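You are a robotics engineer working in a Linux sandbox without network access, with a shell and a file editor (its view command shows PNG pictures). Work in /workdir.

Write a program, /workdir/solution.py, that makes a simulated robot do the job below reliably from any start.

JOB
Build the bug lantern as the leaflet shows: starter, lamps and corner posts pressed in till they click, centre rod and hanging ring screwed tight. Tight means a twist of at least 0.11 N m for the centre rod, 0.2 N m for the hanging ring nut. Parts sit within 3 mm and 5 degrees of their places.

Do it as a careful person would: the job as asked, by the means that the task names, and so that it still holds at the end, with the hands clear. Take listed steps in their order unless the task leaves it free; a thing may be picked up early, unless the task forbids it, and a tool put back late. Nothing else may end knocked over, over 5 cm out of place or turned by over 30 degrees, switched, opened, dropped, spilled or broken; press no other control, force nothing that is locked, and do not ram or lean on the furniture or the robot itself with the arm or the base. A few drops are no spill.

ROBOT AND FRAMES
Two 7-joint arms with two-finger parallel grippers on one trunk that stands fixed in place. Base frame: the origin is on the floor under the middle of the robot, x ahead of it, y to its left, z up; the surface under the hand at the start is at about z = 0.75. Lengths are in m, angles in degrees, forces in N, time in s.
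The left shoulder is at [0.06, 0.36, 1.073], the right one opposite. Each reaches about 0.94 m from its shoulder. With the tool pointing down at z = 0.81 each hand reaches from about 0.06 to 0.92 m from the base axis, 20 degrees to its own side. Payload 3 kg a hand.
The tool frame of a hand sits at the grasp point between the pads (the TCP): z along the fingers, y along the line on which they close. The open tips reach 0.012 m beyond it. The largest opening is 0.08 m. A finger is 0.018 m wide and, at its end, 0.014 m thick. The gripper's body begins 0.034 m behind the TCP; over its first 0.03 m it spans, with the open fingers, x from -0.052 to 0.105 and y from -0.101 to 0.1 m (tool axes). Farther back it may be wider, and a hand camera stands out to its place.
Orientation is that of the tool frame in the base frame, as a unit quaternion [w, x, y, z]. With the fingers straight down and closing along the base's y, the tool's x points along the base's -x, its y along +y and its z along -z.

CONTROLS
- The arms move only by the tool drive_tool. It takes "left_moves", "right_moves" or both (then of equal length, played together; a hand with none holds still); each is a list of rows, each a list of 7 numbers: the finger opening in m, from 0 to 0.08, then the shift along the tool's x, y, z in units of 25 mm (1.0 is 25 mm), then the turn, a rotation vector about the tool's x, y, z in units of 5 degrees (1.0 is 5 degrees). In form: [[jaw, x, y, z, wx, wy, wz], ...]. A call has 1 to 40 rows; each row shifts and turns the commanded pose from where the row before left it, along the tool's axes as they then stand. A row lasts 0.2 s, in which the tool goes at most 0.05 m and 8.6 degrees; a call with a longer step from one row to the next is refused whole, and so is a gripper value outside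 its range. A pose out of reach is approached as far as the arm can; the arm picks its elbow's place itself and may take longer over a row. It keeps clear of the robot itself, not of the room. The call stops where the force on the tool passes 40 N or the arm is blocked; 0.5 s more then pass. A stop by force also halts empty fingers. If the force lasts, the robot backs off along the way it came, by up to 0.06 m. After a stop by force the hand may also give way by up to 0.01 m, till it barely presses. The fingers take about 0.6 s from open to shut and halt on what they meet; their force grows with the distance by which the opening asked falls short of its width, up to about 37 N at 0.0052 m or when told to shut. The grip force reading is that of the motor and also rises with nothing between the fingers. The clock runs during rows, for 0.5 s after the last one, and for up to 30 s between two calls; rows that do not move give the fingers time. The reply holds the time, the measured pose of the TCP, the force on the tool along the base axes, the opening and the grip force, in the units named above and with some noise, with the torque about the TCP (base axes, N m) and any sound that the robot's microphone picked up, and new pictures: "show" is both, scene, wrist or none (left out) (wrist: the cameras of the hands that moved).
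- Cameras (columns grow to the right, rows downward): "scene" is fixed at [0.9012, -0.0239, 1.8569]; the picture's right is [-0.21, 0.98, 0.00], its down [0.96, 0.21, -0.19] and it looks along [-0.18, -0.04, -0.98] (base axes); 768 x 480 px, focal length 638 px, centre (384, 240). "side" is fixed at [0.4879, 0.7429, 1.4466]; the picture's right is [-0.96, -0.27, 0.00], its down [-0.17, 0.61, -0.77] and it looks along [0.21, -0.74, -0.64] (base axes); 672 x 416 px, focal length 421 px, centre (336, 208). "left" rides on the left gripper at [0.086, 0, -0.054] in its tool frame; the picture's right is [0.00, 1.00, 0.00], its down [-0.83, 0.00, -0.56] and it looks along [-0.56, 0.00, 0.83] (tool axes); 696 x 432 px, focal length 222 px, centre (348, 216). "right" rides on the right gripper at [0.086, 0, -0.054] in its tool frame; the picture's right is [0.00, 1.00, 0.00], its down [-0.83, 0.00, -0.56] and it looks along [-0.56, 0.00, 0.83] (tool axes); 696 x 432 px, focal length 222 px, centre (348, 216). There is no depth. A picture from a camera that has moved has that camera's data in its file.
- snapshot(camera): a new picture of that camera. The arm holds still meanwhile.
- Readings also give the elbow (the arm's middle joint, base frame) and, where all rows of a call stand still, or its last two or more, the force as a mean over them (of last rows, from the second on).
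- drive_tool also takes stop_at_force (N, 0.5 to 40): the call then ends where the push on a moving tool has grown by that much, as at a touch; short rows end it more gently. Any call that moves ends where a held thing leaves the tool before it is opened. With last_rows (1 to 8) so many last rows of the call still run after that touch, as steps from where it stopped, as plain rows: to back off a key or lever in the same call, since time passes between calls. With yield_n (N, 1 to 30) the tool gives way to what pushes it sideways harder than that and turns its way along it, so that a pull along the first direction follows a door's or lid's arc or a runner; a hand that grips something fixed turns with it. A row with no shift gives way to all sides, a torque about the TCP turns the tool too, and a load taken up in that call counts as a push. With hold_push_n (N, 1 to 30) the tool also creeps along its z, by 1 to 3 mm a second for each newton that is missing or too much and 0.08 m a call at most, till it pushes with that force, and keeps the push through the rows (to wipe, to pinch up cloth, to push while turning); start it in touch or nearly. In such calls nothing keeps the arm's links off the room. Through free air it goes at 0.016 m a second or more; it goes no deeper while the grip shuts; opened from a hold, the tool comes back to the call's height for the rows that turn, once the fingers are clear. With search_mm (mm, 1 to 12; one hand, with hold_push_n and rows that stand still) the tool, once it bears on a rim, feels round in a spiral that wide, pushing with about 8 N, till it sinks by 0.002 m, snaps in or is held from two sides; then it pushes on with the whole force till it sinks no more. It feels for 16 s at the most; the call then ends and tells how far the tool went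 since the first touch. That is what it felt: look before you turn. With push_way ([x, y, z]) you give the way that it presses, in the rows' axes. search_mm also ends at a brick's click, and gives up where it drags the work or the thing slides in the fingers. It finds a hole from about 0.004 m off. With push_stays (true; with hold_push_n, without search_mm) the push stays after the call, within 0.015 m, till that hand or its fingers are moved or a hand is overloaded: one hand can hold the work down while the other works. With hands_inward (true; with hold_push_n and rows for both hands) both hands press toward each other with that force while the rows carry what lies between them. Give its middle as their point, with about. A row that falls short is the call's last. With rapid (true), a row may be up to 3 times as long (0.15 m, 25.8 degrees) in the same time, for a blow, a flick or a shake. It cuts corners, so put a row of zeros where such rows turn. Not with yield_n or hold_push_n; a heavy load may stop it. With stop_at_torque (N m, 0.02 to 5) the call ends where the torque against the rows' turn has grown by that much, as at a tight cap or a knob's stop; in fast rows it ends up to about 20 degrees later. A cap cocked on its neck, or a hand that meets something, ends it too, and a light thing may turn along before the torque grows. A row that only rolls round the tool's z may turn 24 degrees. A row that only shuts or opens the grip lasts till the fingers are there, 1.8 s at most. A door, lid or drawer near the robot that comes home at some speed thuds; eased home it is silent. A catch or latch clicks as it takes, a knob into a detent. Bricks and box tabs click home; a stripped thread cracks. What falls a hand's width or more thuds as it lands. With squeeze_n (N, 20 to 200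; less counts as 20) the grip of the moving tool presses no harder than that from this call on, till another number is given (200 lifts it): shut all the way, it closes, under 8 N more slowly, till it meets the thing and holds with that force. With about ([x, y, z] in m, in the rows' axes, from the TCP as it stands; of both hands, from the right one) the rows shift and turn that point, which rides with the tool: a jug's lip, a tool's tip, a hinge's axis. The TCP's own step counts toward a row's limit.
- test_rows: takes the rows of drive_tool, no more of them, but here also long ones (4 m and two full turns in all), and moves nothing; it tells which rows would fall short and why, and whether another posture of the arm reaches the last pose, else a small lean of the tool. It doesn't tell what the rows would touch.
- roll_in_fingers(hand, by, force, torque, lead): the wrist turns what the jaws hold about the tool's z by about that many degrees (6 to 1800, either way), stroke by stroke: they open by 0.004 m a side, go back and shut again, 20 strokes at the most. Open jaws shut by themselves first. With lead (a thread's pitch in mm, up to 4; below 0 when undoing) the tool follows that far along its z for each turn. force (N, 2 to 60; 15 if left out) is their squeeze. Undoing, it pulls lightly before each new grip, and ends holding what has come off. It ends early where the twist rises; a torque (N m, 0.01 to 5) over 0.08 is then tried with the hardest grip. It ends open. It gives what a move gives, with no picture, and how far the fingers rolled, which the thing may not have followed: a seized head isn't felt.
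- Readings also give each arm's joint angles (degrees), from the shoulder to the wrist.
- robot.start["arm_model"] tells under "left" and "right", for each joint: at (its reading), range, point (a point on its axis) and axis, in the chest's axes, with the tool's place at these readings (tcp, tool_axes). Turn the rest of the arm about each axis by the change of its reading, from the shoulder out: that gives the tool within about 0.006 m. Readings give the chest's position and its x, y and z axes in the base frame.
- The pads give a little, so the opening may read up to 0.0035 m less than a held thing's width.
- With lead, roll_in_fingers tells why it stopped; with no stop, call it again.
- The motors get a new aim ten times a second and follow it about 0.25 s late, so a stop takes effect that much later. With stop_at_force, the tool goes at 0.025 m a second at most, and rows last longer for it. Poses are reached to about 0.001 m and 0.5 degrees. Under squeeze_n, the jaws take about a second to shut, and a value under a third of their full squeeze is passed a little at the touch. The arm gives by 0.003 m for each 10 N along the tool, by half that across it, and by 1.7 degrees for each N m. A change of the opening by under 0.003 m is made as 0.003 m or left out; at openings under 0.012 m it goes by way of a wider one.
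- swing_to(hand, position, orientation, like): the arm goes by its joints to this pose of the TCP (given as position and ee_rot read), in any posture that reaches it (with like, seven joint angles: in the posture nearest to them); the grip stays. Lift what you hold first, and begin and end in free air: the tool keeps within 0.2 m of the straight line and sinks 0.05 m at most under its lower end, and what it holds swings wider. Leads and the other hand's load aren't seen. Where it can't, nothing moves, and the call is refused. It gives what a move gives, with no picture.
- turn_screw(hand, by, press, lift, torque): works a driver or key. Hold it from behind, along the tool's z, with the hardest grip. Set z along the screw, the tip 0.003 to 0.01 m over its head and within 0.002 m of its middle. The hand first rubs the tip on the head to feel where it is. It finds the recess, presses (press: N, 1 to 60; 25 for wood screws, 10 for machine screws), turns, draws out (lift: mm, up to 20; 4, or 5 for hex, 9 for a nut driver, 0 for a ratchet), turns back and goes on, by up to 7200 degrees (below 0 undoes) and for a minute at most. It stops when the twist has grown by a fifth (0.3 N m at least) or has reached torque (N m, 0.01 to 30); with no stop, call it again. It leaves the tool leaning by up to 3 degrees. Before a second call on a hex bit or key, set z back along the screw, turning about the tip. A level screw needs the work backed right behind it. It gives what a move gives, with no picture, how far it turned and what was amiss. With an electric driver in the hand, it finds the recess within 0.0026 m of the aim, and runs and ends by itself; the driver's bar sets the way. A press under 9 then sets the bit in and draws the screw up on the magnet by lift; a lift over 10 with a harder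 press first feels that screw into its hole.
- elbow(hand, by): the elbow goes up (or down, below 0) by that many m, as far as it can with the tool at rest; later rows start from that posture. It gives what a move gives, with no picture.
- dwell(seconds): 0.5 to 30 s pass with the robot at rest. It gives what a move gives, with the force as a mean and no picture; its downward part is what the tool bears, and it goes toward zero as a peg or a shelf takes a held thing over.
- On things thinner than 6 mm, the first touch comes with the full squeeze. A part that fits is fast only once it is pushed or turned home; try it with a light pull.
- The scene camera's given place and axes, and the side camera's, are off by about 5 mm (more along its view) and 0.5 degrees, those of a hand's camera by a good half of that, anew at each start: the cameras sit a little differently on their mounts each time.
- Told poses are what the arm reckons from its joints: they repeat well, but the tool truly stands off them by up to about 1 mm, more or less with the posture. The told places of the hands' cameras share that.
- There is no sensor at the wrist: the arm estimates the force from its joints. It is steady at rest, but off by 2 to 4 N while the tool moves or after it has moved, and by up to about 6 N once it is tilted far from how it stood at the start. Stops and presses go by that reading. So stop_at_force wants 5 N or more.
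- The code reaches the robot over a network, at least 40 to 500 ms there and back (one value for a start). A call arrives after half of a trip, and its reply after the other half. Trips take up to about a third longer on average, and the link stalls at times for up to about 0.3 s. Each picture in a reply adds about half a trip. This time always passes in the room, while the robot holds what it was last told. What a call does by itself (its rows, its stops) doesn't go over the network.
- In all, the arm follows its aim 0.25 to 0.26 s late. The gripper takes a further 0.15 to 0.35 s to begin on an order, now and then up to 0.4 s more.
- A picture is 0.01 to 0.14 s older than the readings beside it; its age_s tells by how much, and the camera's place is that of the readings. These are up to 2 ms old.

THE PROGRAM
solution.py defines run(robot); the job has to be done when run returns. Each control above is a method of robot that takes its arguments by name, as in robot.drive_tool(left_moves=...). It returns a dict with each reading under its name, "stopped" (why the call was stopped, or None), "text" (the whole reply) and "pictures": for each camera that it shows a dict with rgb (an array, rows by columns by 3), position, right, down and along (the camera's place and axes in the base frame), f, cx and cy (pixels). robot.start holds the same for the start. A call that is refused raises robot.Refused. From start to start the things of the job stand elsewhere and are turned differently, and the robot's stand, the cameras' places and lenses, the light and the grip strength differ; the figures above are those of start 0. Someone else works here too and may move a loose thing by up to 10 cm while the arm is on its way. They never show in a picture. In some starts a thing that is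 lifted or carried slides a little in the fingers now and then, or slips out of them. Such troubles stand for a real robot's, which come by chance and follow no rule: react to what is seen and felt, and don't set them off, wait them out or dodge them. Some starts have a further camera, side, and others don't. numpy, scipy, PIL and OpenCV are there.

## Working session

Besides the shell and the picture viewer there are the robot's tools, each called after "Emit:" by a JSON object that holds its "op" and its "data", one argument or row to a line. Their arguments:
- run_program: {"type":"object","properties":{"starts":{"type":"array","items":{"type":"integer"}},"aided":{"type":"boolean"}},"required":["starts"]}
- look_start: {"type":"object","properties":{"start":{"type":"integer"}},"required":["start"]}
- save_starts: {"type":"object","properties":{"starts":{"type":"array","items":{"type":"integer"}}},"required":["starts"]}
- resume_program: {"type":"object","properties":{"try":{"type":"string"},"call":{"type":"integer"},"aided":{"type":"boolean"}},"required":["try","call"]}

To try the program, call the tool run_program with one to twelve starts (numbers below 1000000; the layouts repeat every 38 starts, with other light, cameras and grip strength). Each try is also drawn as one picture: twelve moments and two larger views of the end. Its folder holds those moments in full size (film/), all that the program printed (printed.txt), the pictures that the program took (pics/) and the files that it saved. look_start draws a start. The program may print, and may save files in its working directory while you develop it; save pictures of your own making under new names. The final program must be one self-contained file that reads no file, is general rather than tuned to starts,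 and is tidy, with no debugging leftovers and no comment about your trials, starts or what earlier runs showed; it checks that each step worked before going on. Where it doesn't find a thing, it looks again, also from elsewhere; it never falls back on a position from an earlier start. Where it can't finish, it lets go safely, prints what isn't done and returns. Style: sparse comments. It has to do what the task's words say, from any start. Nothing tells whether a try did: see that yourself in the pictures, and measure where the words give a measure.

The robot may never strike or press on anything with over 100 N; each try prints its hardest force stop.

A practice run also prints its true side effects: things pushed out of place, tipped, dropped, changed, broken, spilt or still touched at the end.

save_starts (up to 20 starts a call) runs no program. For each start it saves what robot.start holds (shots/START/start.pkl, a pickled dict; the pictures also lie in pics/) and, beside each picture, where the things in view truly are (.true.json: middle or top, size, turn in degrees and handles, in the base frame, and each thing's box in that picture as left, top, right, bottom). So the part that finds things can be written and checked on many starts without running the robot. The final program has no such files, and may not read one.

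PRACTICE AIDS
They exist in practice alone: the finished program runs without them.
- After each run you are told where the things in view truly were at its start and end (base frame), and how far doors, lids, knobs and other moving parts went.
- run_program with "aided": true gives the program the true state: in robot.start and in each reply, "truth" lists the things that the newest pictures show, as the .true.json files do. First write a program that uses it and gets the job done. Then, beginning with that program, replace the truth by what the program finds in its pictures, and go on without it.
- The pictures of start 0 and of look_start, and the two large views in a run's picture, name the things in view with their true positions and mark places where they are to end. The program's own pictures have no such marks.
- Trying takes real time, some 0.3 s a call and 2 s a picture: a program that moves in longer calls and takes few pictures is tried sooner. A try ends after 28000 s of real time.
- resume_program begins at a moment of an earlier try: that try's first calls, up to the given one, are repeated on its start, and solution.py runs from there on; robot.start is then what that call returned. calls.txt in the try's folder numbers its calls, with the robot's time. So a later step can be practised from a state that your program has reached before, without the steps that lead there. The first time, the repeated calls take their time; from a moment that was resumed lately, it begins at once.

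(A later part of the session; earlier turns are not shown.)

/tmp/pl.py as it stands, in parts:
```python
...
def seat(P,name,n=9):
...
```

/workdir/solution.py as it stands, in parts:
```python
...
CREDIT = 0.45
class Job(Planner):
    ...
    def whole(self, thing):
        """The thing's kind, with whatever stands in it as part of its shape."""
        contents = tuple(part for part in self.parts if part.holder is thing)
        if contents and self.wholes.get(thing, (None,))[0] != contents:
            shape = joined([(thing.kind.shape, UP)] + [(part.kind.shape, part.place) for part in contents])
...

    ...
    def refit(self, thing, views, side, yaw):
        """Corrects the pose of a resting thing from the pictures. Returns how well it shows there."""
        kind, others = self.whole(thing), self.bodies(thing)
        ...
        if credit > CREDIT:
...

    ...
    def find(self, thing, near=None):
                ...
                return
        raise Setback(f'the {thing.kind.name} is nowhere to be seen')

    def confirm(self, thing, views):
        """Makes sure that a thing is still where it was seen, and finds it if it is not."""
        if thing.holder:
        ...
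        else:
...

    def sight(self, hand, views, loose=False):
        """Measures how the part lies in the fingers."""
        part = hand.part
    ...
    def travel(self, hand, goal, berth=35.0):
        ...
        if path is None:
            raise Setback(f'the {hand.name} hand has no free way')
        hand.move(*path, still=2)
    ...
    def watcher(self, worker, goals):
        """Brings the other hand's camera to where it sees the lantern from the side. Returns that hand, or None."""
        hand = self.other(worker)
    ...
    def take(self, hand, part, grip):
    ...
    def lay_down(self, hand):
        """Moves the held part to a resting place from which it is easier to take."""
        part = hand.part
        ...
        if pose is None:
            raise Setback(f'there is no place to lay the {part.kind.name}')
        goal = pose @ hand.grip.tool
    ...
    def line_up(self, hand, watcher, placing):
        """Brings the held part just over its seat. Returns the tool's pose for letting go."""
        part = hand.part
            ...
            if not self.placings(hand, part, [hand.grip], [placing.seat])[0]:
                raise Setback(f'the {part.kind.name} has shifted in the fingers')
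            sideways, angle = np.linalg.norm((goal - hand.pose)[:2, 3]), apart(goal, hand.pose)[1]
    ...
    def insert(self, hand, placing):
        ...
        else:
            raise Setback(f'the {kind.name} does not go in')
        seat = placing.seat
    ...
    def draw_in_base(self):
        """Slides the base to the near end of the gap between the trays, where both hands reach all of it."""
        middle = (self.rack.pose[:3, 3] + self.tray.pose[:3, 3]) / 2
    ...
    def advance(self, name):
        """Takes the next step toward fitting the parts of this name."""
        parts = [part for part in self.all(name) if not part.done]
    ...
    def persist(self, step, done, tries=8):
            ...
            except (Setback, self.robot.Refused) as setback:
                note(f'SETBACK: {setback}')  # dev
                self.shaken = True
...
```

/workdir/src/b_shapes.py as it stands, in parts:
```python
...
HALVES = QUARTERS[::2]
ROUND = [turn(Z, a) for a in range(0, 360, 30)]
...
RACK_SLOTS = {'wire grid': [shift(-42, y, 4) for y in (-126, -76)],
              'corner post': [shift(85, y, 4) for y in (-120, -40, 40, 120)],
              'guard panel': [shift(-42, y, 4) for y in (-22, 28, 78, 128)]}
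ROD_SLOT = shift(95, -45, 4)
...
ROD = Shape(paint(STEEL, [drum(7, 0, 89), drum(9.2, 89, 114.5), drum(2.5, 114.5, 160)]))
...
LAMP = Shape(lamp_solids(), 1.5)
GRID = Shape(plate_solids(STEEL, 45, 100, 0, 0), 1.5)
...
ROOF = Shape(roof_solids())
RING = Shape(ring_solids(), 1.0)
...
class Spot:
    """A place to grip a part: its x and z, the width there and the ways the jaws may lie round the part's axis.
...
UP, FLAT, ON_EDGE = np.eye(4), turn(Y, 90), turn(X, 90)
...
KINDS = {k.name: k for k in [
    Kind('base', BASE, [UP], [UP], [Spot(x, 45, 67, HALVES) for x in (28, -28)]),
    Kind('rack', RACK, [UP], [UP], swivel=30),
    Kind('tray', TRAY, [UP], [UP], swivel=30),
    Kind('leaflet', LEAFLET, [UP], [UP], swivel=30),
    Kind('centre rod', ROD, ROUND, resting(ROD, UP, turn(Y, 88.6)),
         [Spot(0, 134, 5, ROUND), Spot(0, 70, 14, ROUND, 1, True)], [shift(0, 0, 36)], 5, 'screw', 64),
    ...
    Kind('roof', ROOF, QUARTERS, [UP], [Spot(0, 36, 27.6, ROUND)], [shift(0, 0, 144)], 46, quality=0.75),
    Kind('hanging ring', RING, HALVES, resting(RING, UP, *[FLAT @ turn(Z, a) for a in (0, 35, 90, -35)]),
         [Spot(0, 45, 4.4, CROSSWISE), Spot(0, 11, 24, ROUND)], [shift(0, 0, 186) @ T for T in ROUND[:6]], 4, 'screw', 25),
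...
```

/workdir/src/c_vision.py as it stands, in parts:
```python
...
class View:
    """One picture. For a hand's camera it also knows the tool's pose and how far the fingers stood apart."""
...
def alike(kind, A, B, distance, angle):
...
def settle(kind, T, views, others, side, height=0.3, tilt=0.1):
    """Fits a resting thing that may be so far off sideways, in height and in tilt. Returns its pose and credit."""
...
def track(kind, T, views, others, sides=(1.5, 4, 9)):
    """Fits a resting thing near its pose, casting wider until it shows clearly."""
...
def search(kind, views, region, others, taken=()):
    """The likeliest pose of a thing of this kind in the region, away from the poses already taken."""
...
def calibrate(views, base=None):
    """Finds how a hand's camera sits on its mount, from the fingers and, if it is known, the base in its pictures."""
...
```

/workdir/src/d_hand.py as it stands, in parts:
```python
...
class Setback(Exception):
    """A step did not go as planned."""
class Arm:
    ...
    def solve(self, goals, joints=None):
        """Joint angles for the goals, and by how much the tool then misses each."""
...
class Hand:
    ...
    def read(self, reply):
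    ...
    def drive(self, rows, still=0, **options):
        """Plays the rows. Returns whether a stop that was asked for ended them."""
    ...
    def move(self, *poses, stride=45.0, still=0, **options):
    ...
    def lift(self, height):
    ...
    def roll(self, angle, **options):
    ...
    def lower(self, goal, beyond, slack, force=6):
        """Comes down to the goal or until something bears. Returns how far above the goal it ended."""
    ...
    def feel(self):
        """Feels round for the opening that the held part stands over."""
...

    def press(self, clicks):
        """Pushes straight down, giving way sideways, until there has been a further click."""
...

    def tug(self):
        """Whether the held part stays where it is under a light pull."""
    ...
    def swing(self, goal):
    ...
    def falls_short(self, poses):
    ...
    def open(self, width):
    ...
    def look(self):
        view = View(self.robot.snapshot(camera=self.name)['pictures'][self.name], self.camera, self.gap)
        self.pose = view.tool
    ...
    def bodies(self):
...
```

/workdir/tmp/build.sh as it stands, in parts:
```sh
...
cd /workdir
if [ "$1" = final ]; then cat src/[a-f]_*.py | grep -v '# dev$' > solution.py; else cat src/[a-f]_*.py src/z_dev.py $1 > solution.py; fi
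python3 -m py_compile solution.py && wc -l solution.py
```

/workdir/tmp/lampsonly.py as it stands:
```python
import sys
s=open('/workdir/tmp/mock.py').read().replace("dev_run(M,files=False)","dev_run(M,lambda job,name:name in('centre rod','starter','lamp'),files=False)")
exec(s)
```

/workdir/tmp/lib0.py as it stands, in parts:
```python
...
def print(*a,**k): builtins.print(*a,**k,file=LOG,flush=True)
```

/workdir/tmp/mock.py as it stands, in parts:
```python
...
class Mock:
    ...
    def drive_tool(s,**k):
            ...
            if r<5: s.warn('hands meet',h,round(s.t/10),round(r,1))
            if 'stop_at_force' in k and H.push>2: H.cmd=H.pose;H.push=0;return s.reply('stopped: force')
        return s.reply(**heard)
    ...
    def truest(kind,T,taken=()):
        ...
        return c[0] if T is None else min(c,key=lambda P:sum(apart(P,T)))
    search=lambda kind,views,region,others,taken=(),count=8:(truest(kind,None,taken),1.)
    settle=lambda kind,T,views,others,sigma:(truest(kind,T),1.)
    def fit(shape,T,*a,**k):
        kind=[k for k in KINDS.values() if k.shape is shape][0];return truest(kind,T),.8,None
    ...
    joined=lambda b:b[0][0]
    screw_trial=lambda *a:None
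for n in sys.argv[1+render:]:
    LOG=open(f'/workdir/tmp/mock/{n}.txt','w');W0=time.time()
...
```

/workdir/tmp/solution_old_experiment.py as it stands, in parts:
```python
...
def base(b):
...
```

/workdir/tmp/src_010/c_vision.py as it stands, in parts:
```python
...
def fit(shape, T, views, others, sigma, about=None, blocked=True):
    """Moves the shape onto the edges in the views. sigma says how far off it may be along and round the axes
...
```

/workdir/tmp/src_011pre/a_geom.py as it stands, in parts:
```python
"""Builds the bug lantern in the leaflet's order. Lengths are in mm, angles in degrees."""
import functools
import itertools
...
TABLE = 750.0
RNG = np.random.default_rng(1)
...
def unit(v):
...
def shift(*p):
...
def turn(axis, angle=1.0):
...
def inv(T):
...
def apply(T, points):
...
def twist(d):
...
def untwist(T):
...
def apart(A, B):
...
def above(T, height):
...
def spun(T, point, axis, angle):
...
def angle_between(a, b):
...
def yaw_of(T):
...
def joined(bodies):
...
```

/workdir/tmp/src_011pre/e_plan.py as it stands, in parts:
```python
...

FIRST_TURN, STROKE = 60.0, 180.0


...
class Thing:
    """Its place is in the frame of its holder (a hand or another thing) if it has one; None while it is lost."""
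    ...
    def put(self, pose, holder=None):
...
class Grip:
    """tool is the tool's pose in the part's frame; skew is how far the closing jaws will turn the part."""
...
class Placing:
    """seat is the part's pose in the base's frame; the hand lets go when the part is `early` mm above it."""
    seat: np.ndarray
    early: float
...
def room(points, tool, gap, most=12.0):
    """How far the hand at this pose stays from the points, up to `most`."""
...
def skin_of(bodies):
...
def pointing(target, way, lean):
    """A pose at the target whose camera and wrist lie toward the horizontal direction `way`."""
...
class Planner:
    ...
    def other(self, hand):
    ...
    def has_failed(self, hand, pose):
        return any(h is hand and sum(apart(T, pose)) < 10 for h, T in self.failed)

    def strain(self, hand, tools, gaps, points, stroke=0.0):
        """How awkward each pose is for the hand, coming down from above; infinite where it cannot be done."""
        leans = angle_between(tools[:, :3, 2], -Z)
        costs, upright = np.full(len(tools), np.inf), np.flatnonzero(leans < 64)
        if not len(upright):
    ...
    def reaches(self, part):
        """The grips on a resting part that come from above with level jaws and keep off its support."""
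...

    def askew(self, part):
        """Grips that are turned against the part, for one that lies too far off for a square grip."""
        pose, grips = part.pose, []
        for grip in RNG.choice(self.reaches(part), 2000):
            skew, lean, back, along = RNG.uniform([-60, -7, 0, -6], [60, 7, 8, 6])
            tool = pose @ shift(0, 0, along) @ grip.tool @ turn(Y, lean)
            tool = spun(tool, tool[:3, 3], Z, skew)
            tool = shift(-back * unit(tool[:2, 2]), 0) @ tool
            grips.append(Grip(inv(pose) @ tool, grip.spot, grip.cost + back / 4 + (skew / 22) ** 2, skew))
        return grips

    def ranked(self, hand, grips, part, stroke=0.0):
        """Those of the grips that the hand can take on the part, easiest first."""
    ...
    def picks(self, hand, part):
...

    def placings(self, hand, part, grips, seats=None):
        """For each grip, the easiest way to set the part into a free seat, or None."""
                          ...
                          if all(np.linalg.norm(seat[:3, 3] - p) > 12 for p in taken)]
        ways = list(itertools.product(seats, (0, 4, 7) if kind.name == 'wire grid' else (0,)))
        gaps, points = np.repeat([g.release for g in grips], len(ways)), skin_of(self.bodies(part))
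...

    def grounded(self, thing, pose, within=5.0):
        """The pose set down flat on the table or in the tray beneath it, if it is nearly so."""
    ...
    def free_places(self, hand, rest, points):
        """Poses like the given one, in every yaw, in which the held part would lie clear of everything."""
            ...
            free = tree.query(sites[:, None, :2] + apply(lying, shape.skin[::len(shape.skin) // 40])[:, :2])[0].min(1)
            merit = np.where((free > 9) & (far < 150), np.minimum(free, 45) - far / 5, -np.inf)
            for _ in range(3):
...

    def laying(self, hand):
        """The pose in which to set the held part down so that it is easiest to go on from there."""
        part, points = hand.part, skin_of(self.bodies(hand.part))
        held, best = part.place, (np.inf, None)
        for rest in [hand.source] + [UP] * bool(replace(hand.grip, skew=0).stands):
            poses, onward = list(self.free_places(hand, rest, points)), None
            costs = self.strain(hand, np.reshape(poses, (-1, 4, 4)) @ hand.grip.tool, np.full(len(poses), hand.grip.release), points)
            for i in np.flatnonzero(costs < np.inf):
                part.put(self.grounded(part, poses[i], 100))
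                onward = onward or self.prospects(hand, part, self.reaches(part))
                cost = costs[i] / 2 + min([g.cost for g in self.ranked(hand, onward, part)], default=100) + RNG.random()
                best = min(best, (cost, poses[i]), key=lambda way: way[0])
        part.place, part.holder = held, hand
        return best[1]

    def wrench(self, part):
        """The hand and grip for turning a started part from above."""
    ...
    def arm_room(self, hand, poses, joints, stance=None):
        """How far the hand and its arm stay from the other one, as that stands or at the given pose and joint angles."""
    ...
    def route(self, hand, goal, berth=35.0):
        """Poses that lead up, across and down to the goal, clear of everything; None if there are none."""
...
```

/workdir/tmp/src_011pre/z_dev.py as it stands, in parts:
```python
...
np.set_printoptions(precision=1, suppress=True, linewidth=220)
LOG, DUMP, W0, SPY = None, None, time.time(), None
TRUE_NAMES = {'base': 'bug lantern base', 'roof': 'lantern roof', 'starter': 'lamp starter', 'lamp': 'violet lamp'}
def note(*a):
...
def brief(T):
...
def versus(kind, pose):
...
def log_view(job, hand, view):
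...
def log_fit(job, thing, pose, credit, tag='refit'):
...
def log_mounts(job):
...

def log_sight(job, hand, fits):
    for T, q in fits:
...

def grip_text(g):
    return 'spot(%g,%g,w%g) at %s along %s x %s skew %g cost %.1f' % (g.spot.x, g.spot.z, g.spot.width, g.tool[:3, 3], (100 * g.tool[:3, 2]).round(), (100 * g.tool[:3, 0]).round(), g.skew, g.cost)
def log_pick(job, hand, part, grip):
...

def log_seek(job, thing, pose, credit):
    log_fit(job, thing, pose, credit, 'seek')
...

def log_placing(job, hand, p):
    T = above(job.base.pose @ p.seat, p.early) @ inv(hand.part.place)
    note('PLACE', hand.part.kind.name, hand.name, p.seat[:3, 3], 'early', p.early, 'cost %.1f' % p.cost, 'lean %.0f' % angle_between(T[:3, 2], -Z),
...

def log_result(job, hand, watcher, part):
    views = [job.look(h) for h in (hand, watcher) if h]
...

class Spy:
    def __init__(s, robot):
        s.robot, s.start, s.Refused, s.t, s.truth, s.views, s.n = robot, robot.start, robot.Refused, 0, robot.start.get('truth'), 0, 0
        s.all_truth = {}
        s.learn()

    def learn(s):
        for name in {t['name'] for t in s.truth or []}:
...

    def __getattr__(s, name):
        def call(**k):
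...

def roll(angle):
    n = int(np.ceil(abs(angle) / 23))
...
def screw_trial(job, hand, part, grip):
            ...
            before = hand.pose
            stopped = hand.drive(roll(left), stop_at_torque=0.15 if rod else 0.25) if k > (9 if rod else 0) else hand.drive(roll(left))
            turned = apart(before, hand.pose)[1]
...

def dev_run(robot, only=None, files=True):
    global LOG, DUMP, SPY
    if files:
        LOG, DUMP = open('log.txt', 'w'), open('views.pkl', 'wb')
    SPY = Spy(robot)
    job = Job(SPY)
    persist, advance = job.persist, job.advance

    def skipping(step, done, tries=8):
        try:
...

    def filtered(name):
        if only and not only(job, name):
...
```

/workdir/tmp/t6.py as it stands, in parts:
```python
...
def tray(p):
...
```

```bash
cd /workdir; python3 - <<'EOF'
f='src/d_hand.py'
s=open(f).read()
i,j=s.index('    def press('),s.index('    def tug(')
s=s[:i]+'''    def press(self, clicks, idle):
        """Pushes straight down, giving way sideways, until there has been a further click."""
        start, pushed = self.pose[:3, 3], np.zeros(3)
        while self.clicks == clicks and pushed[2] > -45:
            spare = 39 - np.linalg.norm(self.force)
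            step = np.r_[np.clip(0.15 * (self.force - idle)[:2], -1, 1), -9 if spare < 2 else -min(3, spare / 2.5)]
            pushed += step
            if self.move(shift(step) @ self.pose, stop_at_force=40):
                return
        self.move(shift(self.pose[:3, 3] - start - pushed) @ self.pose)

'''+s[j:]
open(f,'w').write(s)

f='src/e_plan.py'
s=open(f).read()
def sub(a,b):
    global s
    assert s.count(a)==1,(a,s.count(a))
    s=s.replace(a,b)
sub('''    """seat is the part's pose in the base's frame; the hand lets go when the part is `early` mm above it."""
    seat: np.ndarray''','''    """seat is the part's pose in the holder's frame; the hand lets go when the part is `early` mm above it."""
    holder: Thing
    seat: np.ndarray''')
sub('''    def strain(self, hand, tools, gaps, points, stroke=0.0):''','''    def strain(self, hand, tools, gaps, points, stroke=0.0, lean=64.0):''')
sub('np.flatnonzero(leans < 64)','np.flatnonzero(leans < lean)')
i,j=s.index('    def askew('),s.index('    def ranked(')
s=s[:i]+'''    def askew(self, part):
        """Grips that are turned against the part, for one that lies too far off for a square grip."""
        pose, grips = part.pose, []
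        square = [grip for grip in self.reaches(part) if grip.spot.amid and abs(pose[2, 2]) < 0.2]
        for grip, skew, lean in itertools.product(square, (-48, -40, -30, -18, 18, 30, 40, 48), (-7, 0, 7)):
            tool = pose @ grip.tool @ turn(Y, lean)
            grips.append(Grip(inv(pose) @ spun(tool, tool[:3, 3], Z, skew), grip.spot, grip.cost + 60 + (skew / 20) ** 2, skew))
        return grips

'''+s[j:]
i,j=s.index('    def placings('),s.index('    def grounded(')
s=s[:i]+'''    def placings(self, hand, part, grips, holder, seats=None):
        """For each grip, the easiest way to set the part into a free seat of the base or the rack, or None."""
        kind, taken = part.kind, [t.place[:3, 3] for t in self.things if t.holder is holder]
        seats = seats or [seat @ S for seat in (kind.seats if holder is self.base else RACK_SLOTS.get(kind.name, ()))
                          for S in kind.turns if all(np.linalg.norm(seat[:3, 3] - p) > 12 for p in taken)]
        ways = list(itertools.product(seats, (0, 4, 7) if kind.shape is GRID else (0,)))
        if not ways or not grips:
            return [None] * len(grips)
        gaps, points = np.repeat([g.release for g in grips], len(ways)), skin_of(self.bodies(part))
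        poses, tools = np.array([above(holder.pose @ seat, early) for seat, early in ways]), np.array([g.tool for g in grips])
        costs = np.max([self.strain(hand, (poses @ turn(Z, -angle) @ tools[:, None]).reshape(-1, 4, 4), gaps, points, lean=kind.lean)
                        for angle in (0, FIRST_TURN)[:1 + (kind.fastening == 'screw')]], 0).reshape(len(grips), -1)
        far_first = [-0.01, 0.04 * hand.side * (kind.shape is LAMP), 0]
        costs += [3 + early / 7 + holder.pose[:3, :3] @ seat[:3, 3] @ far_first for seat, early in ways]
        costs[[bool(g.skew) or (kind.fastening == 'press' and np.hypot(*g.tool[:2, 3]) > 7) for g in grips]] = np.inf
        return [Placing(holder, *ways[row.argmin()], row.min()) if row.min() < np.inf else None for row in costs]

    def prospects(self, hand, part, grips):
        """The grips, costed by what follows: a seat, standing the part up or just turning it round."""
        leans = [angle_between((part.pose @ g.tool)[:3, 2], -Z) for g in grips]
        return [replace(g, cost=g.cost + (p.cost if p else 25 if g.stands else 50 + lean / 5))
                for g, p, lean in zip(grips, self.placings(hand, part, grips, self.base), leans) if p or part.holder is None]

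    def choose_pick(self, parts):
        """The part, hand and grip that lead to a seat most easily."""
        pairs = list(itertools.product(parts, self.hands))
        ways = [(part, hand, g) for part, hand in pairs for g in self.prospects(hand, part, self.picks(hand, part))]
        if all(g.cost > 50 for _, _, g in ways):
            ways += [(part, hand, g) for part, hand in pairs for g in self.ranked(hand, self.askew(part), part)]
        if not ways:
            raise Setback(f'there is no way to take the {parts[0].kind.name}')
        return min(ways, key=lambda way: way[2].cost)

'''+s[j:]
sub("np.minimum(free, 45) - far / 5, -np.inf)","np.minimum(free, 45) - far / 5 + 6 * RNG.random(len(sites)), -np.inf)")
i,j=s.index('    def laying('),s.index('    def wrench(')
s=s[:i]+'''    def laying(self, hand):
        """The pose in which to set the held part down so that it is easiest to go on from there."""
        part, points = hand.part, skin_of(self.bodies(hand.part))
        held, best = part.place, (np.inf, None)
        for rest in [hand.source] + [UP] * bool(replace(hand.grip, skew=0).stands):
            poses, onward = list(self.free_places(hand, rest, points)), {}
            costs = self.strain(hand, np.reshape(poses, (-1, 4, 4)) @ hand.grip.tool, np.full(len(poses), hand.grip.release), points)
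            for i in np.flatnonzero(costs < np.inf):
                part.put(self.grounded(part, poses[i], 100))
                onward = onward or {h: self.prospects(h, part, self.reaches(part)) for h in self.hands}
                after = [g.cost for h in self.hands for g in self.ranked(h, onward[h], part)]
                best = min(best, (costs[i] / 2 + min(after, default=100) + RNG.random(), poses[i]), key=lambda way: way[0])
        part.place, part.holder = held, hand
        return best[1]

'''+s[j:]
open(f,'w').write(s)
EOF
cat > src/f_job.py <<'EOF'


# ---------------------------------------------------------------- the job

STEPS = {'centre rod': 1, 'starter': 1, 'lamp': 2, 'wire grid': 2, 'corner post': 4, 'guard panel': 4, 'roof': 1,
         'hanging ring': 1}
AREA, TRAY_AREA, LEAFLET_AREA = (560, 1000, -600, 640), (620, 860, -500, 600), (880, 1150, -300, 400)
LOOKOUTS = ((650, 280), (800, 330), (730, 90))

# How far a part may have slid in the fingers, along and round the tool's axes: hardly, a little, a lot.
SLIDES = ([1.2, 0.4, 1.2, 0.6, 1.2, 0.6], [4, 0.7, 6, 1, 7, 1], [6, 2, 8, 6, 14, 8])


def around(pose):
    x, y = pose[:2, 3]
    return x - 150, x + 150, y - 150, y + 150


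class Job(Planner):
    def __init__(self, robot):
        names = ['base', 'rack', 'tray', 'leaflet'] + [name for name, count in STEPS.items() for _ in range(count)]
        super().__init__([Hand(robot, 'left'), Hand(robot, 'right')], [Thing(KINDS[name]) for name in names])
        self.robot, self.wholes, self.shaken, self.middle = robot, {}, False, 0.0
        for name, slots in {**RACK_SLOTS, 'centre rod': [ROD_SLOT]}.items():
            for part, slot in zip(self.all(name), slots):
                part.holder, part.place = self.rack if name in RACK_SLOTS else self.tray, slot

    def all(self, name):
        return [part for part in self.parts if part.kind.name == name]

    # ------------------------------------------------------------ seeing

    def whole(self, thing):
        """The thing's kind, with whatever stands in it as part of its shape."""
        contents = [(part.kind.shape, part.place) for part in self.parts if part.holder is thing]
        key = [place.tobytes() for _, place in contents]
        if contents and self.wholes.get(thing, (None,))[0] != key:
            self.wholes[thing] = key, replace(thing.kind, shape=joined([(thing.kind.shape, UP)] + contents))
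        return self.wholes[thing][1] if contents else thing.kind

    def look(self, hand):
        view = hand.look()
        view.blockers += self.other(hand).bodies()
        log_view(self, hand, view)  # dev
        return view

    def refit(self, thing, views):
        """Corrects the pose of a resting thing from the pictures. Returns how well it shows there."""
        pose, credit = track(self.whole(thing), thing.pose, views, self.bodies(thing))
        log_fit(self, thing, pose, credit)  # dev
        if credit > CREDIT:
            thing.put(pose)
        return credit

    def showing(self, part, views):
        """How well a part shows in its seat or slot."""
        credit = max(settle(part.kind, part.pose, [view], self.bodies(part), 1.2, 1.2, 0.8)[1] for view in views)
        note('  showing', part.kind.name, '%.2f' % credit, versus(part.kind, part.pose))  # dev
        return credit

    def seek(self, thing, views, region=AREA, least=CREDIT, tries=3):
        """Searches the pictures for a thing that shows better than `least`. Returns whether it was found."""
        kind, others = self.whole(thing), self.bodies(thing)
        rivals = [self.rack, self.tray] if thing in (self.rack, self.tray) else self.all(kind.name)
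        taken, best = [t.pose for t in rivals if t is not thing and t.known], (None, least)
        for _ in range(tries):
            pose, credit = search(kind, views, region, others, taken)
            if pose is not None and thing is self.base:
                pose, credit = max((settle(kind, pose @ S, views, others, 1) for S in HALVES), key=lambda f: f[1])
            log_fit(self, thing, pose, credit, 'seek')  # dev
            best = (pose, credit) if credit > best[1] else best
            if best[1] > GOOD + 0.05:
                break
        if best[0] is not None:
            thing.put(self.grounded(thing, best[0]))
            self.refit(thing, views)
        return best[0] is not None

    def look_from(self, hand, x, y, height=240, way=-X):
        shoulder = hand.arm.points[0][:2]
        reach = np.array([x, y]) - shoulder
        hand.jaw = hand.jaw if hand.part else 80
        self.travel(hand, pointing([*(shoulder + reach * min(1, 725 / np.linalg.norm(reach))), TABLE + height], way, 0))
        return self.look(hand)

    def look_round(self, offset=0.0):
        views = []
        for hand in self.hands:
            if not hand.part:
                views += [self.look_from(hand, x + offset, self.middle + hand.side * (y + offset)) for x, y in LOOKOUTS]
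                self.park(hand)
        return views

    def survey(self):
        first = [View(self.robot.start['pictures'][hand.name], hand.camera, hand.gap) for hand in self.hands]
        for view in first:
            calibrate([view])
        if self.seek(self.base, first, tries=1):
            self.middle = self.base.pose[1, 3]
        views = self.look_round() + first
        self.base.place = None
        if not self.seek(self.base, views):
            self.require(self.base)
        for hand in self.hands:
            calibrate([view for view in views if view.source is hand.camera], self.base.pose)
        self.refit(self.base, views)
        log_mounts(self)  # dev
        roof, = self.all('roof')
        self.seek(roof, views)
        for thing in (self.rack, self.tray):
            if not self.seek(thing, views, TRAY_AREA):
                self.require(thing)
        self.middle = (self.rack.pose[1, 3] + self.tray.pose[1, 3]) / 2
        self.seek(self.leaflet, views, LEAFLET_AREA)
        loose = [roof] + self.all('lamp') + self.all('starter') + self.all('hanging ring')
        for part in [part for part in loose if not self.seek(part, views)]:
            self.find(part)

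    def tune(self, hand):
        """Calibrates the hand's camera on the base, seen from all round."""
        x, y = self.base.pose[:2, 3]
        views = [self.look_from(hand, x, y, height, way) for way, height in ((-X, 190), (Y, 120), (X, 190), (-Y, 120))
                 if hand.arm.solve(pointing([x, y, TABLE + height], way, 0)[None])[1][0] < 1]
        self.confirm(self.base, views[-1:])
        calibrate(views, self.base.pose)
        log_mounts(self)  # dev
        self.park(hand)

    def find(self, thing, near=None, least=CREDIT):
        """Looks for a thing round the given pose, and then all over the table. Returns whether it was found."""
        thing.place, thing.holder = None, None
        if near is not None:
            x, y = near[:2, 3]
            hand = min(self.hands, key=lambda h: (bool(h.part), h.side * (self.middle - y)))
            views = [self.look_from(hand, x + dx, y + dy) for dx, dy in ((-40, -70), (30, 70))]
            if self.seek(thing, views, around(near), max(least, GOOD - 0.1)):
                return True
        return any(self.seek(thing, self.look_round(offset), AREA, least) for offset in (-30, 30))

    def require(self, thing, near=None):
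        if not self.find(thing, near):
            raise Setback(f'the {thing.kind.name} is nowhere to be seen')

    def confirm(self, thing, views):
        """Makes sure that a thing is still where it was seen, and finds it if it is not."""
        outer = thing.holder or thing
        before, credit = outer.pose, self.refit(outer, views)
        if credit < GOOD or (thing is not outer and self.showing(thing, views) < GOOD):
            if not self.seek(outer, views, around(before), max(CREDIT, credit + 0.05), 1) and credit < CREDIT:
                self.require(outer, before)
                raise Setback(f'the {outer.kind.name} was not where it had been')
        if not alike(outer.kind, before, outer.pose, 15, 15):
            raise Setback(f'the {outer.kind.name} had moved')

    def sight(self, hand, views):
        """Measures how the part lies in the fingers."""
        part, best = hand.part, (0.15, hand.part.pose, 0)
        shape, others = part.kind.shape, self.bodies(part)
        for k, sigma in enumerate(SLIDES):
            if k < 2 or best[0] < 0.45 or hand.grip.skew:
                pose, quality, _ = fit(shape, hand.pose @ hand.taken, views, others, sigma, hand.pose)
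                log_sight(self, hand, k, pose, quality)  # dev
                best = max(best, (quality - 0.05 * k, pose, k), key=lambda f: f[0])
        part.put(best[1], hand)
        hand.taken = part.place if best[2] else hand.taken
        hand.grip = replace(hand.grip, tool=inv(part.place))

    def register(self, view, thing):
        """Corrects the view's own pose so that it shows the thing where the other hand's camera saw it."""
        seen, credit = settle(self.whole(thing), thing.pose, [view], self.bodies(thing), 1.5, 0.5)
        note('  watcher', untwist(inv(thing.pose) @ seen), round(credit, 2))  # dev
        if credit > CREDIT:
            view.tool = thing.pose @ inv(seen) @ view.tool

    def measure(self, hand, watcher, holder):
        """Measures the held part and its future holder against each other."""
        own, *side = (self.look(h) for h in (hand, watcher) if h)
        if hand.part.kind.shape is ROOF:  # it hides the lantern from its own hand's camera
            self.sight(hand, [own])
            for view in side:
                self.register(view, hand.part)
                self.confirm(holder, [view])
        else:
            self.confirm(holder, [own])
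            for view in side:
                self.register(view, holder)
            self.sight(hand, [own] + side)

    # ------------------------------------------------------------ moving

    def travel(self, hand, goal):
        path = self.route(hand, goal)
        if path is None:
            self.park(self.other(hand))
            path = self.route(hand, goal)
        if path is None:
            self.failed.append((hand, goal))
            raise Setback(f'the {hand.name} hand has no free way')
        hand.move(*path, still=2)
        if apart(hand.pose, goal)[0] > 6:
            hand.swing(goal)

    def park(self, hand):
        path = self.route(hand, pointing([500, self.middle / 2 + hand.side * 500, TABLE + 290], -X, 0), 0.0)
        if path:
            hand.move(*path)

    def watcher(self, worker, goals):
        """Brings the other hand's camera to where it sees the lantern from the side. Returns that hand, or None."""
        hand, centre = self.other(worker), self.base.pose[:3, 3]
        ways = [apply(turn(Z, -hand.side * angle), -X) for angle in (60, 85, 35, 110)]
        stands = [pointing(centre + r * way + 200 * Z, way, 30) for r in (230, 290) for way in ways]
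        work, sightline = worker.arm.solve(np.array(goals), worker.joints)[0], unit(goals[0][:2, 0])

        def drawback(stand):
            offset = (stand[:3, 3] - centre)[:2]
            return abs(unit(offset) @ sightline) + np.linalg.norm(offset) / 200 + 0.3 * (apart(stand, hand.pose)[0] > 25)

        for stand in sorted(stands, key=drawback):
            joints, miss = hand.arm.solve(stand[None])
            if miss[0] < 1 and self.arm_room(worker, goals, work, (stand, joints[0])) > 35:
                if apart(stand, hand.pose)[0] < 25:
                    return hand
                path = self.route(hand, stand)
                if path:
                    hand.jaw = 80
                    hand.move(*path, still=2)
                    return hand
        self.park(hand)
        return None

    # ------------------------------------------------------------ taking

    def approach(self, hand, part, grip):
        log_pick(self, hand, part, grip)  # dev
        over = above(part.pose @ grip.tool, HOVER)
        hand.jaw = 80 if room(skin_of(self.bodies()), over, 80) > 8 else grip.opening
        self.travel(hand, over)
        self.confirm(part, [self.look(hand)])

    def seize(self, hand, part, grip):
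        goal, name = part.pose @ grip.tool, part.kind.name
        if not self.ranked(hand, [grip], part):
            raise Setback(f'the {name} lies otherwise than it seemed to')
        self.failed.append((hand, goal))
        if hand.falls_short([above(goal, 45), goal]):
            raise Setback(f'the {name} is out of reach')
        hand.open(grip.opening)
        hand.move(above(goal, 45))
        if hand.lower(goal, 0, 2.5, 8) < 2.5:
            hand.open(0)
        if hand.jaw or not max(1.2, grip.spot.width - 4) < hand.gap < grip.spot.width + 4 + abs(grip.skew) / 2:
            note('bad grip', hand.jaw, hand.gap)  # dev
            hand.open(grip.opening)
            hand.lift(HOVER)
            self.look_again(part)
            raise Setback(f'the jaws missed the {name}')
        self.failed.pop()
        error = twist(untwist(inv(hand.pose) @ goal) * [1, 0, 1, 0, 1, 0])
        hand.source, hand.taken = part.pose, error @ inv(spun(goal, goal[:3, 3], Z, -grip.skew)) @ part.pose
        hand.part, hand.grip = part, replace(grip, tool=inv(hand.taken))
        part.place, part.holder = hand.taken, hand

    def look_again(self, part):
        """Finds a part afresh. One that stood in a slot or seat is taken to be there unless it shows elsewhere."""
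        place, holder = part.place, part.holder
        if holder is None:
            return self.require(part, place)
        self.require(holder, holder.pose)
        x, y = part.pose[:2, 3]
        if self.showing(part, [self.look_from(self.hands[int(y < self.middle)], x, y + 30, 270)]) < GOOD:
            if not self.find(part, part.pose, GOOD):
                part.place, part.holder = place, holder

    def let_go(self, hand, holder=None):
        hand.part.put(hand.part.pose, holder)
        hand.part = None
        hand.open(hand.grip.release)

    def lay_down(self, hand):
        """Moves the held part to a resting place from which it is easier to take."""
        part = hand.part
        hand.lift(30)
        self.sight(hand, [self.look(hand)])
        pose = self.laying(hand)
        if pose is None:
            raise Setback(f'there is no place to lay the {part.kind.name}')
        goal = pose @ hand.grip.tool
        note('LAY', part.kind.name, brief(pose))  # dev
        self.travel(hand, above(goal, 25))
        self.sight(hand, [self.look(hand)])
        if self.ranked(hand, [hand.grip], Thing(part.kind, pose), part):
            goal = pose @ hand.grip.tool
        hand.move(above(goal, 12))
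        hand.lower(goal, 0, 3)
        self.let_go(hand)
        part.put(self.grounded(part, pose, 100))
        hand.open(hand.grip.opening)
        hand.lift(60)

    # ------------------------------------------------------------ fitting

    def line_up(self, hand, watcher, placing):
        """Brings the held part just over its seat. Returns the tool's pose for letting go."""
        part = hand.part
        for _ in range(3):
            self.measure(hand, watcher, placing.holder)
            goal = above(placing.holder.pose @ placing.seat, placing.early) @ inv(part.place)
            if not self.placings(hand, part, [hand.grip], placing.holder, [placing.seat])[0]:
                raise Setback(f'the {part.kind.name} has shifted in the fingers')
            sideways, angle = np.linalg.norm((goal - hand.pose)[:2, 3]), apart(goal, hand.pose)[1]
            note('  line up', (goal - hand.pose)[:3, 3], round(angle, 1))  # dev
            over = above(goal, part.kind.depth + 8 - placing.early)
            hand.move(over, still=2)
            if max(apart(over, hand.pose)) > 3:
                self.failed.append((hand, goal))
                raise Setback(f'the seat of the {part.kind.name} is out of reach')
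            if sideways < 2.5 and angle < 2:
                break
        return goal

    @staticmethod
    def enter(hand, goal, placing, fastening):
        """Lowers the held part into its seat and makes it fast there. Returns whether that worked."""
        part, clicks, idle = hand.part, hand.clicks, hand.force
        beyond, slack = 0 if placing.early else 3, 5 if fastening == 'press' else min(2.7, 0.55 * part.kind.depth)
        short = hand.lower(goal, beyond, slack)
        note('  lowered', round(short, 1))  # dev
        if short > slack and hand.clicks == clicks:
            hand.feel()
            short = hand.lower(above(hand.pose, (goal - hand.pose)[2, 3]), beyond, slack)
            note('  felt', round(short, 1), (hand.pose - goal)[:2, 3])  # dev
        if short > slack:
            return False
        if fastening == 'press':
            hand.press(clicks, idle)
            note('  pressed', hand.clicks - clicks)  # dev
            return hand.clicks > clicks or hand.tug()
        if fastening == 'screw':
            hand.move(*[spun(above(hand.pose, -1), part.pose[:3, 3], Z, -a) for a in np.linspace(0, FIRST_TURN, 13)])
            hand.tug()  # dev
        return True

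    def insert(self, hand, placing):
        part, kind, holder = hand.part, hand.part.kind, placing.holder
        fastening = kind.fastening if holder is self.base else 'loose'
        end = placing.seat @ turn(Z, -FIRST_TURN * (fastening == 'screw'))
        goals = [holder.pose @ seat @ inv(part.place) for seat in (placing.seat, end)]
        log_placing(self, hand, placing)  # dev
        self.travel(hand, above(goals[0], kind.depth + 20))
        watcher = self.watcher(hand, goals) if holder is self.base else None
        for attempt in range(3):
            goal = self.line_up(hand, watcher, placing)
            goal = dev_offset(hand, goal, attempt)  # dev
            if self.enter(hand, goal, placing, fastening):
                break
            hand.lift(max(8, (goal - hand.pose)[2, 3] + kind.depth + 8))
        else:
            self.failed.append((hand, goal))
            raise Setback(f'the {kind.name} does not go in')
        self.let_go(hand, holder)
        part.place = end
        hand.lift(45)
        if self.showing(part, [self.look(h) for h in (hand, watcher) if h]) < CREDIT:
            self.look_again(part)
        part.done = part.holder is self.base and fastening != 'screw'
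        note('DONE' if part.holder is self.base else 'BACK', kind.name)  # dev

    def tighten(self, part):
        """Screws a started part down, stroke by stroke."""
        seat, (hand, grip) = part.place, self.wrench(part)
        self.approach(hand, part, grip)
        first = self.base.pose
        hand.roll(STROKE)
        self.confirm(part, [self.look(hand)])
        hand.roll(-STROKE)
        note('  two sides', (first - self.base.pose)[:3, 3])  # dev
        self.base.put(shift((first - self.base.pose)[:3, 3] / 2) @ self.base.pose)
        self.seize(hand, part, grip)
        start = hand.pose
        try:
            for stroke in range(14):
                if stroke:
                    hand.open(16 if part.kind.shape is ROD else 44)
                    hand.roll(-STROKE)
                    hand.move(above(start, -min(stroke / 2, THREAD)))
                    hand.open(0)
                if hand.roll(STROKE, **({} if part.kind.shape is ROD else {'stop_at_torque': 0.3})):
                    break
            screw_trial(self, hand, part, stroke)  # dev
        finally:
            self.let_go(hand, self.base)
            part.place = shift(0, 0, part.kind.seats[0][2, 3] - THREAD) @ turn(Z, yaw_of(part.place))
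            hand.lift(45)
        hub_trial(self, hand, part)  # dev
        part.done = True

    def draw_in_base(self):
        """Slides the base to the near end of the gap between the trays, where both hands reach all of it."""
        middle = (self.rack.pose[:3, 3] + self.tray.pose[:3, 3]) / 2
        pose = self.base.pose
        goal = shift(middle[0] - 55, middle[1], pose[2, 3]) @ turn(Z, 90 * round(yaw_of(pose) / 90))
        if np.linalg.norm((goal - pose)[:2, 3]) < 20:
            return
        ways = [(hand, g) for hand in self.hands for g in self.picks(hand, self.base)]
        hand, grip = min(ways, key=lambda way: way[1].cost)
        self.approach(hand, self.base, grip)
        self.seize(hand, self.base, grip)
        end = goal @ inv(self.base.place)
        try:
            hand.move(shift((hand.pose - end)[0, 3], 0, 0) @ end, end, stride=12)
        finally:
            self.let_go(hand)
            self.base.put(self.grounded(self.base, self.base.pose))
            hand.lift(60)
        self.confirm(self.base, [self.look(hand)])

    def advance(self, name):
        """Takes the next step toward fitting the parts of this name."""
        parts = [part for part in self.all(name) if not part.done]
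        for hand in self.hands:
            if hand.part:
                for holder in (self.base, self.rack):
                    placing, = self.placings(hand, hand.part, [hand.grip], holder)
                    if placing:
                        return self.insert(hand, placing)
                return self.lay_down(hand)
        if parts[0].holder is self.base:
            return self.tighten(parts[0])
        if not any(part.known for part in parts):
            self.require(parts[0])
        part, hand, grip = self.choose_pick([part for part in parts if part.known])
        self.approach(hand, part, grip)
        self.seize(hand, part, grip)

    def take_stock(self):
        """After a setback: looks for what has left the fingers and for what else is lost."""
        for hand in self.hands:
            hand.drive([], 2)
            part = hand.part
            if part and hand.gap < 1.2:
                pose, hand.part = part.pose, None
                part.put(pose)
                hand.open(30)
                self.require(part, pose)
        for thing in (self.base, self.rack, self.tray):
            if not thing.known:
                self.require(thing)

    def persist(self, step, done=lambda: True, setbacks=8):
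        for _ in range(24):
            try:
                if self.shaken:
                    self.take_stock()
                    self.shaken = False
                step()
                if done():
                    return
            except (Setback, self.robot.Refused) as setback:
                note(f'SETBACK: {setback}')  # dev
                self.shaken, setbacks = True, setbacks - 1
                if not setbacks:
                    raise
        raise Setback('a step does not come to an end')

    def build(self):
        self.persist(self.survey, setbacks=2)
        self.persist(self.draw_in_base)
        for hand in self.hands:
            self.persist(lambda: self.tune(hand))
        for name, count in STEPS.items():
            for left in reversed(range(count)):
                self.persist(lambda: self.advance(name), lambda: sum(not part.done for part in self.all(name)) <= left)

    def withdraw(self):
        for hand in self.hands:
            try:
                if hand.part:
                    self.lay_down(hand)
                self.park(hand)
            except (Setback, self.robot.Refused) as setback:
                print(f'Could not withdraw: {setback}.')


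def run(robot):
    job = Job(robot)
    try:
        job.build()
    except (Setback, robot.Refused) as setback:
        undone = [part.kind.name for part in job.parts if not part.done]
        print(f'Stopped: {setback}. Not fitted: {", ".join(undone)}.')
    job.withdraw()
EOF
python3 - <<'EOF'
f='/workdir/src/e_plan.py'
s=open(f).read()
def sub(a,b):
    global s
    assert s.count(a)==1,(a,s.count(a))
    s=s.replace(a,b)
sub('FIRST_TURN, STROKE = 60.0, 180.0','FIRST_TURN, STROKE = 60.0, 180.0\nTHREAD, HOVER = 6.0, 55.0')
sub('''        return any(h is hand and sum(apart(T, pose)) < 10 for h, T in self.failed)''',
'''        """Whether the hand has come to grief at this pose, or over it."""
        return any(h is hand and np.linalg.norm((T - pose)[:2, 3]) + apart(T, pose)[1] < 8 and -5 < (T - pose)[2, 3] < 130
                   for h, T in self.failed)''')
open(f,'w').write(s)
EOF
```

```text
(no output)
```

```bash
cd /workdir; python3 - <<'EOF'
def edit(f):
    global s,F
    if 's' in globals(): open(F,'w').write(s)
    if f: F=f; s=open(f).read()
def sub(a,b):
    global s
    assert s.count(a)==1,(a,s.count(a))
    s=s.replace(a,b)
def between(a,b,t):
    global s
    i=s.index(a);j=s.index(b,i)
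    s=s[:i]+t+s[j:]
edit('src/e_plan.py')
sub('''        if not ways:
            raise Setback(f'there is no way to take''','''        if not ways:
            self.failed.clear()
            raise Setback(f'there is no way to take''')
sub('''        if not ways:
            raise Setback(f'there is no way to turn''','''        if not ways:
            self.failed.clear()
            raise Setback(f'there is no way to turn''')
edit('src/f_job.py')
sub("        self.base.place = None\n","")
between('    def find(','    def confirm(','''    def find(self, thing, least=CREDIT):
        """Looks for a thing round its last place, and then all over the table. Returns whether it was found."""
        if thing.known:
            x, y = thing.pose[:2, 3]
            hand = min(self.hands, key=lambda h: (bool(h.part), h.side * (self.middle - y)))
            views = [self.look_from(hand, x + dx, y + dy) for dx, dy in ((-40, -70), (30, 70))]
            if self.seek(thing, views, around(thing.pose), max(least, GOOD - 0.1)):
                return True
        return any(self.seek(thing, self.look_round(offset), AREA, least) for offset in (-30, 30))

    def require(self, thing):
        if not self.find(thing):
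            thing.place = None if thing in self.parts else thing.place
            raise Setback(f'the {thing.kind.name} is nowhere to be seen')

    def look_again(self, part):
        """Finds a part afresh. One that stood in a slot or seat is taken to be there unless it shows elsewhere."""
        self.require(part.holder or part)
        if part.holder:
            x, y = part.pose[:2, 3]
            if self.showing(part, [self.look_from(self.hands[int(y < self.middle)], x, y, 270)]) < GOOD:
                self.find(part, GOOD)

''')
i=s.rindex('    def look_again(');j=s.index('    def let_go(')
s=s[:i]+s[j:]
sub("self.require(outer, before)","self.require(outer)")
sub('''        if self.ranked(hand, [hand.grip], Thing(part.kind, pose), part):
            goal = pose @ hand.grip.tool
''','''        goal = pose @ hand.grip.tool
''')
sub('''                for holder in (self.base, self.rack):
                    placing, = self.placings(hand, hand.part, [hand.grip], holder)
                    if placing:
                        return self.insert(hand, placing)
                return self.lay_down(hand)
''','''                return self.put_away(hand, [self.base, self.rack])
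''')
sub('''    def advance(self, name):''','''    def put_away(self, hand, holders):
        for holder in holders:
            placing, = self.placings(hand, hand.part, [hand.grip], holder)
            if placing:
                return self.insert(hand, placing)
        self.lay_down(hand)

    def advance(self, name):''')
between('    def take_stock(','    def persist(','''    def take_stock(self):
        """After a setback: looks for what has left the fingers."""
        for hand in self.hands:
            hand.drive([], 2)
            part = hand.part
            if part and hand.gap < 1.2:
                part.put(part.pose)
                hand.part = None
                hand.open(30)
                self.require(part)

''')
between('    def withdraw(','def run(','''    def withdraw(self):
        for hand in self.hands:
            with contextlib.suppress(Setback, self.robot.Refused):
                if hand.part:
                    self.put_away(hand, [self.rack])
            with contextlib.suppress(Setback, self.robot.Refused):
                if hand.part:
                    hand.lower(above(hand.pose, TABLE + 15 - hand.pose[2, 3]), 0, 3)
                    self.let_go(hand)
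                self.park(hand)


''')
edit('src/a_geom.py')
sub('import functools','import contextlib\nimport functools')
edit('src/z_dev.py')
between('def log_sight(','def grip_text(','''def log_sight(job, hand, k, T, q):
    note('  sight%d %.2f' % (k, q), untwist(inv(hand.pose) @ T @ inv(hand.taken)), versus(hand.part.kind, T))


''')
between('def log_seek(','def log_placing(','')
sub("T = above(job.base.pose @ p.seat, p.early)","T = above(p.holder.pose @ p.seat, p.early)")
between('def log_result(','class Spy','''def dev_offset(hand, goal, attempt):
    if OFFSETS and not attempt:
        a, r = RNG.uniform(0, 6.3), RNG.uniform(2, 4)
        note('  OFFSET', np.array([r * np.cos(a), r * np.sin(a)]))
        goal = shift(r * np.cos(a), r * np.sin(a), 0) @ goal
        hand.move(shift((goal - hand.pose)[:2, 3], 0) @ hand.pose, still=2)
    return goal


''')
between('    def learn(s):','    def __getattr__','''    def learn(s, r=None):
        tcps = [1000 * np.array(r[h + '_position']) for h in ('left', 'right')] if r and 'left_position' in r else s.tcps
        s.tcps = tcps
        for t in s.truth or []:
            c, old = 1000 * np.array(t['centre']), s.all_truth.setdefault(t['name'], [])
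            if not any(np.linalg.norm(c - o) < 8 for o in old):
                if old and min(np.linalg.norm(c - p) for p in tcps) > 125:
                    note('JUMP', t['name'], c, t['yaw'], t['tilt'], 'nearest before', min(old, key=lambda o: np.linalg.norm(c - o)))
                old.append(c)

''')
sub("s.all_truth = {}","s.all_truth, s.tcps = {}, [np.zeros(3)]")
sub("            s.learn()\n            if name","            s.learn(r)\n            if s.t > CAP:\n                raise TimeoutError\n            if name")
sub("LOG, DUMP, W0, SPY = None, None, time.time(), None","LOG, DUMP, W0, SPY, CAP, OFFSETS = None, None, time.time(), None, 2700, False")
between('def roll(angle)','def dev_run','''def twist_steps(job, hand, part, steps):
    hand.drive([], 4)
    centre, first = job.base.pose[:3, 3], hand.pose
    for k in range(steps + 1):
        if k:
            hand.move(*[spun(hand.pose, centre, Z, -a) for a in (2, 4, 6)], still=3)
        job.look(job.other(hand))
        torque = hand.torque + np.cross((hand.pose[:3, 3] - centre) / 1000, hand.force)
        note('  TWIST %.1f Tz %.2f axis %.2f gap %.1f' % (apart(first, hand.pose)[1], hand.torque[2], torque[2], hand.gap),
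             [(t['name'][-4:], t['yaw'], round(1000 * t['centre'][2])) for t in SPY.truth if t['name'] in ('bug lantern base', 'centre rod') or 'ring' in t['name']])


def screw_trial(job, hand, part, stroke):
    note('  STROKES', stroke + 1, hand.stopped[:40])
    if part.kind.shape is RING:
        hand.open(14)
        hand.drive([], 3)
        hand.open(0)
        twist_steps(job, hand, part, 9)


def hub_trial(job, hand, part):
    views = [job.look(h) for h in job.hands]
    for vs in (views[:1], views[1:], views):
        T, c = settle(part.kind, part.pose, vs, job.bodies(part), 1, 2.5)
        note('  HEIGHT', (T - part.pose)[:3, 3], '%.2f' % c, versus(part.kind, part.pose))
    if part.kind.shape is ROD:
        spot, seat = Spot(0, 102, 18.4, ROUND), part.place
        grips = [Grip(shift(0, 0, 102) @ spin @ turn(Y, lean) @ turn(X, 180), spot, 0.0) for spin in ROUND for lean in (-45, -52, 45, 52)]
        grips = job.ranked(hand, grips, part)
        grips = [replace(g, cost=g.cost + p.cost) for g, p in zip(grips, job.placings(hand, part, grips, job.base, [seat])) if p]
        if not grips:
            return note('NO HUB GRIP')
        grip = min(grips, key=lambda g: g.cost)
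        job.approach(hand, part, grip)
        job.seize(hand, part, grip)
        twist_steps(job, hand, part, 8)
        job.let_go(hand, job.base)
        part.place = seat
        hand.open(grip.opening)
        hand.lift(HOVER + 20)


''')
between('    def skipping(','    def filtered','''    def skipping(step, done=lambda: True, setbacks=8):
        try:
            persist(step, done, min(setbacks, 5))
        except StopIteration:
            pass
        except Setback as e:
            note('GAVE UP', e)
            job.withdraw()

''')
sub('''        job.build()
        note('FINISHED')''','''        job.build()
        job.withdraw()
        note('FINISHED', [p.kind.name for p in job.parts if not p.done])''')
sub("    global LOG, DUMP, SPY\n","    global LOG, DUMP, SPY, OFFSETS\n")
sub("    job = Job(SPY)\n","    job = Job(SPY)\n    OFFSETS = files and int(os.getcwd()[-1] if os.getcwd()[-1].isdigit() else 1000 * robot.start['left_position'][0]) % 2 == 1\n    note('OFFSETS', OFFSETS, os.getcwd())\n")
edit('tmp/mock.py')
between("    search=lambda","    def fit(",'''    search=lambda kind,views,region,others,taken=():(truest(kind,None,taken),1.)
    settle=track=lambda kind,T,*a:(truest(kind,T),1.)
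''')
sub("    screw_trial=lambda *a:None\n","    twist_steps=lambda *a:None\n")
sub("if 'stop_at_force' in k and H.push>2:","if k.get('stop_at_force',40)<40 and H.push>2:")
edit(None)
EOF
tmp/build.sh; export OMP_NUM_THREADS=1; (time timeout 560 python3 tmp/mock.py 0 1 2) 2>&1 | tail -20 & (timeout 560 python3 tmp/mock.py 4 5 6) 2>&1 | tail -20; wait
```

```text
1884 solution.py
        11   314  129 SETBACK: the jaws missed the centre rod
        15   483  133 SETBACK: the jaws missed the centre rod
        19   661  137 SETBACK: the jaws missed the centre rod
        24   838  142 SETBACK: the jaws missed the centre rod
        28  1007  146 SETBACK: the jaws missed the centre rod
        28  1007  146 GAVE UP the jaws missed the centre rod
       105  1479  221 SETBACK: there is no way to take the hanging ring
       105  1482  221 SETBACK: there is no way to take the hanging ring
       105  1484  222 SETBACK: there is no way to take the hanging ring
       105  1486  222 SETBACK: there is no way to take the hanging ring
       105  1488  222 SETBACK: there is no way to take the hanging ring
       105  1488  222 GAVE UP there is no way to take the hanging ring
6 lays 14 skews ['-48']   239  1704  459 FINISHED ['centre rod', 'hanging ring']
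        10   310  233 SETBACK: the jaws missed the centre rod
        14   467  236 SETBACK: the jaws missed the centre rod
        19   635  241 SETBACK: the jaws missed the centre rod
        23   801  245 SETBACK: the jaws missed the centre rod
        26   960  248 SETBACK: the jaws missed the centre rod
        26   960  248 GAVE UP the jaws missed the centre rod
       238  1694  458 GAVE UP a step does not come to an end
0 lays 14 skews []   274  1699  274 FINISHED ['centre rod', 'hanging ring']

real	9m20.019s
user	9m14.868s
sys	0m1.390s
```

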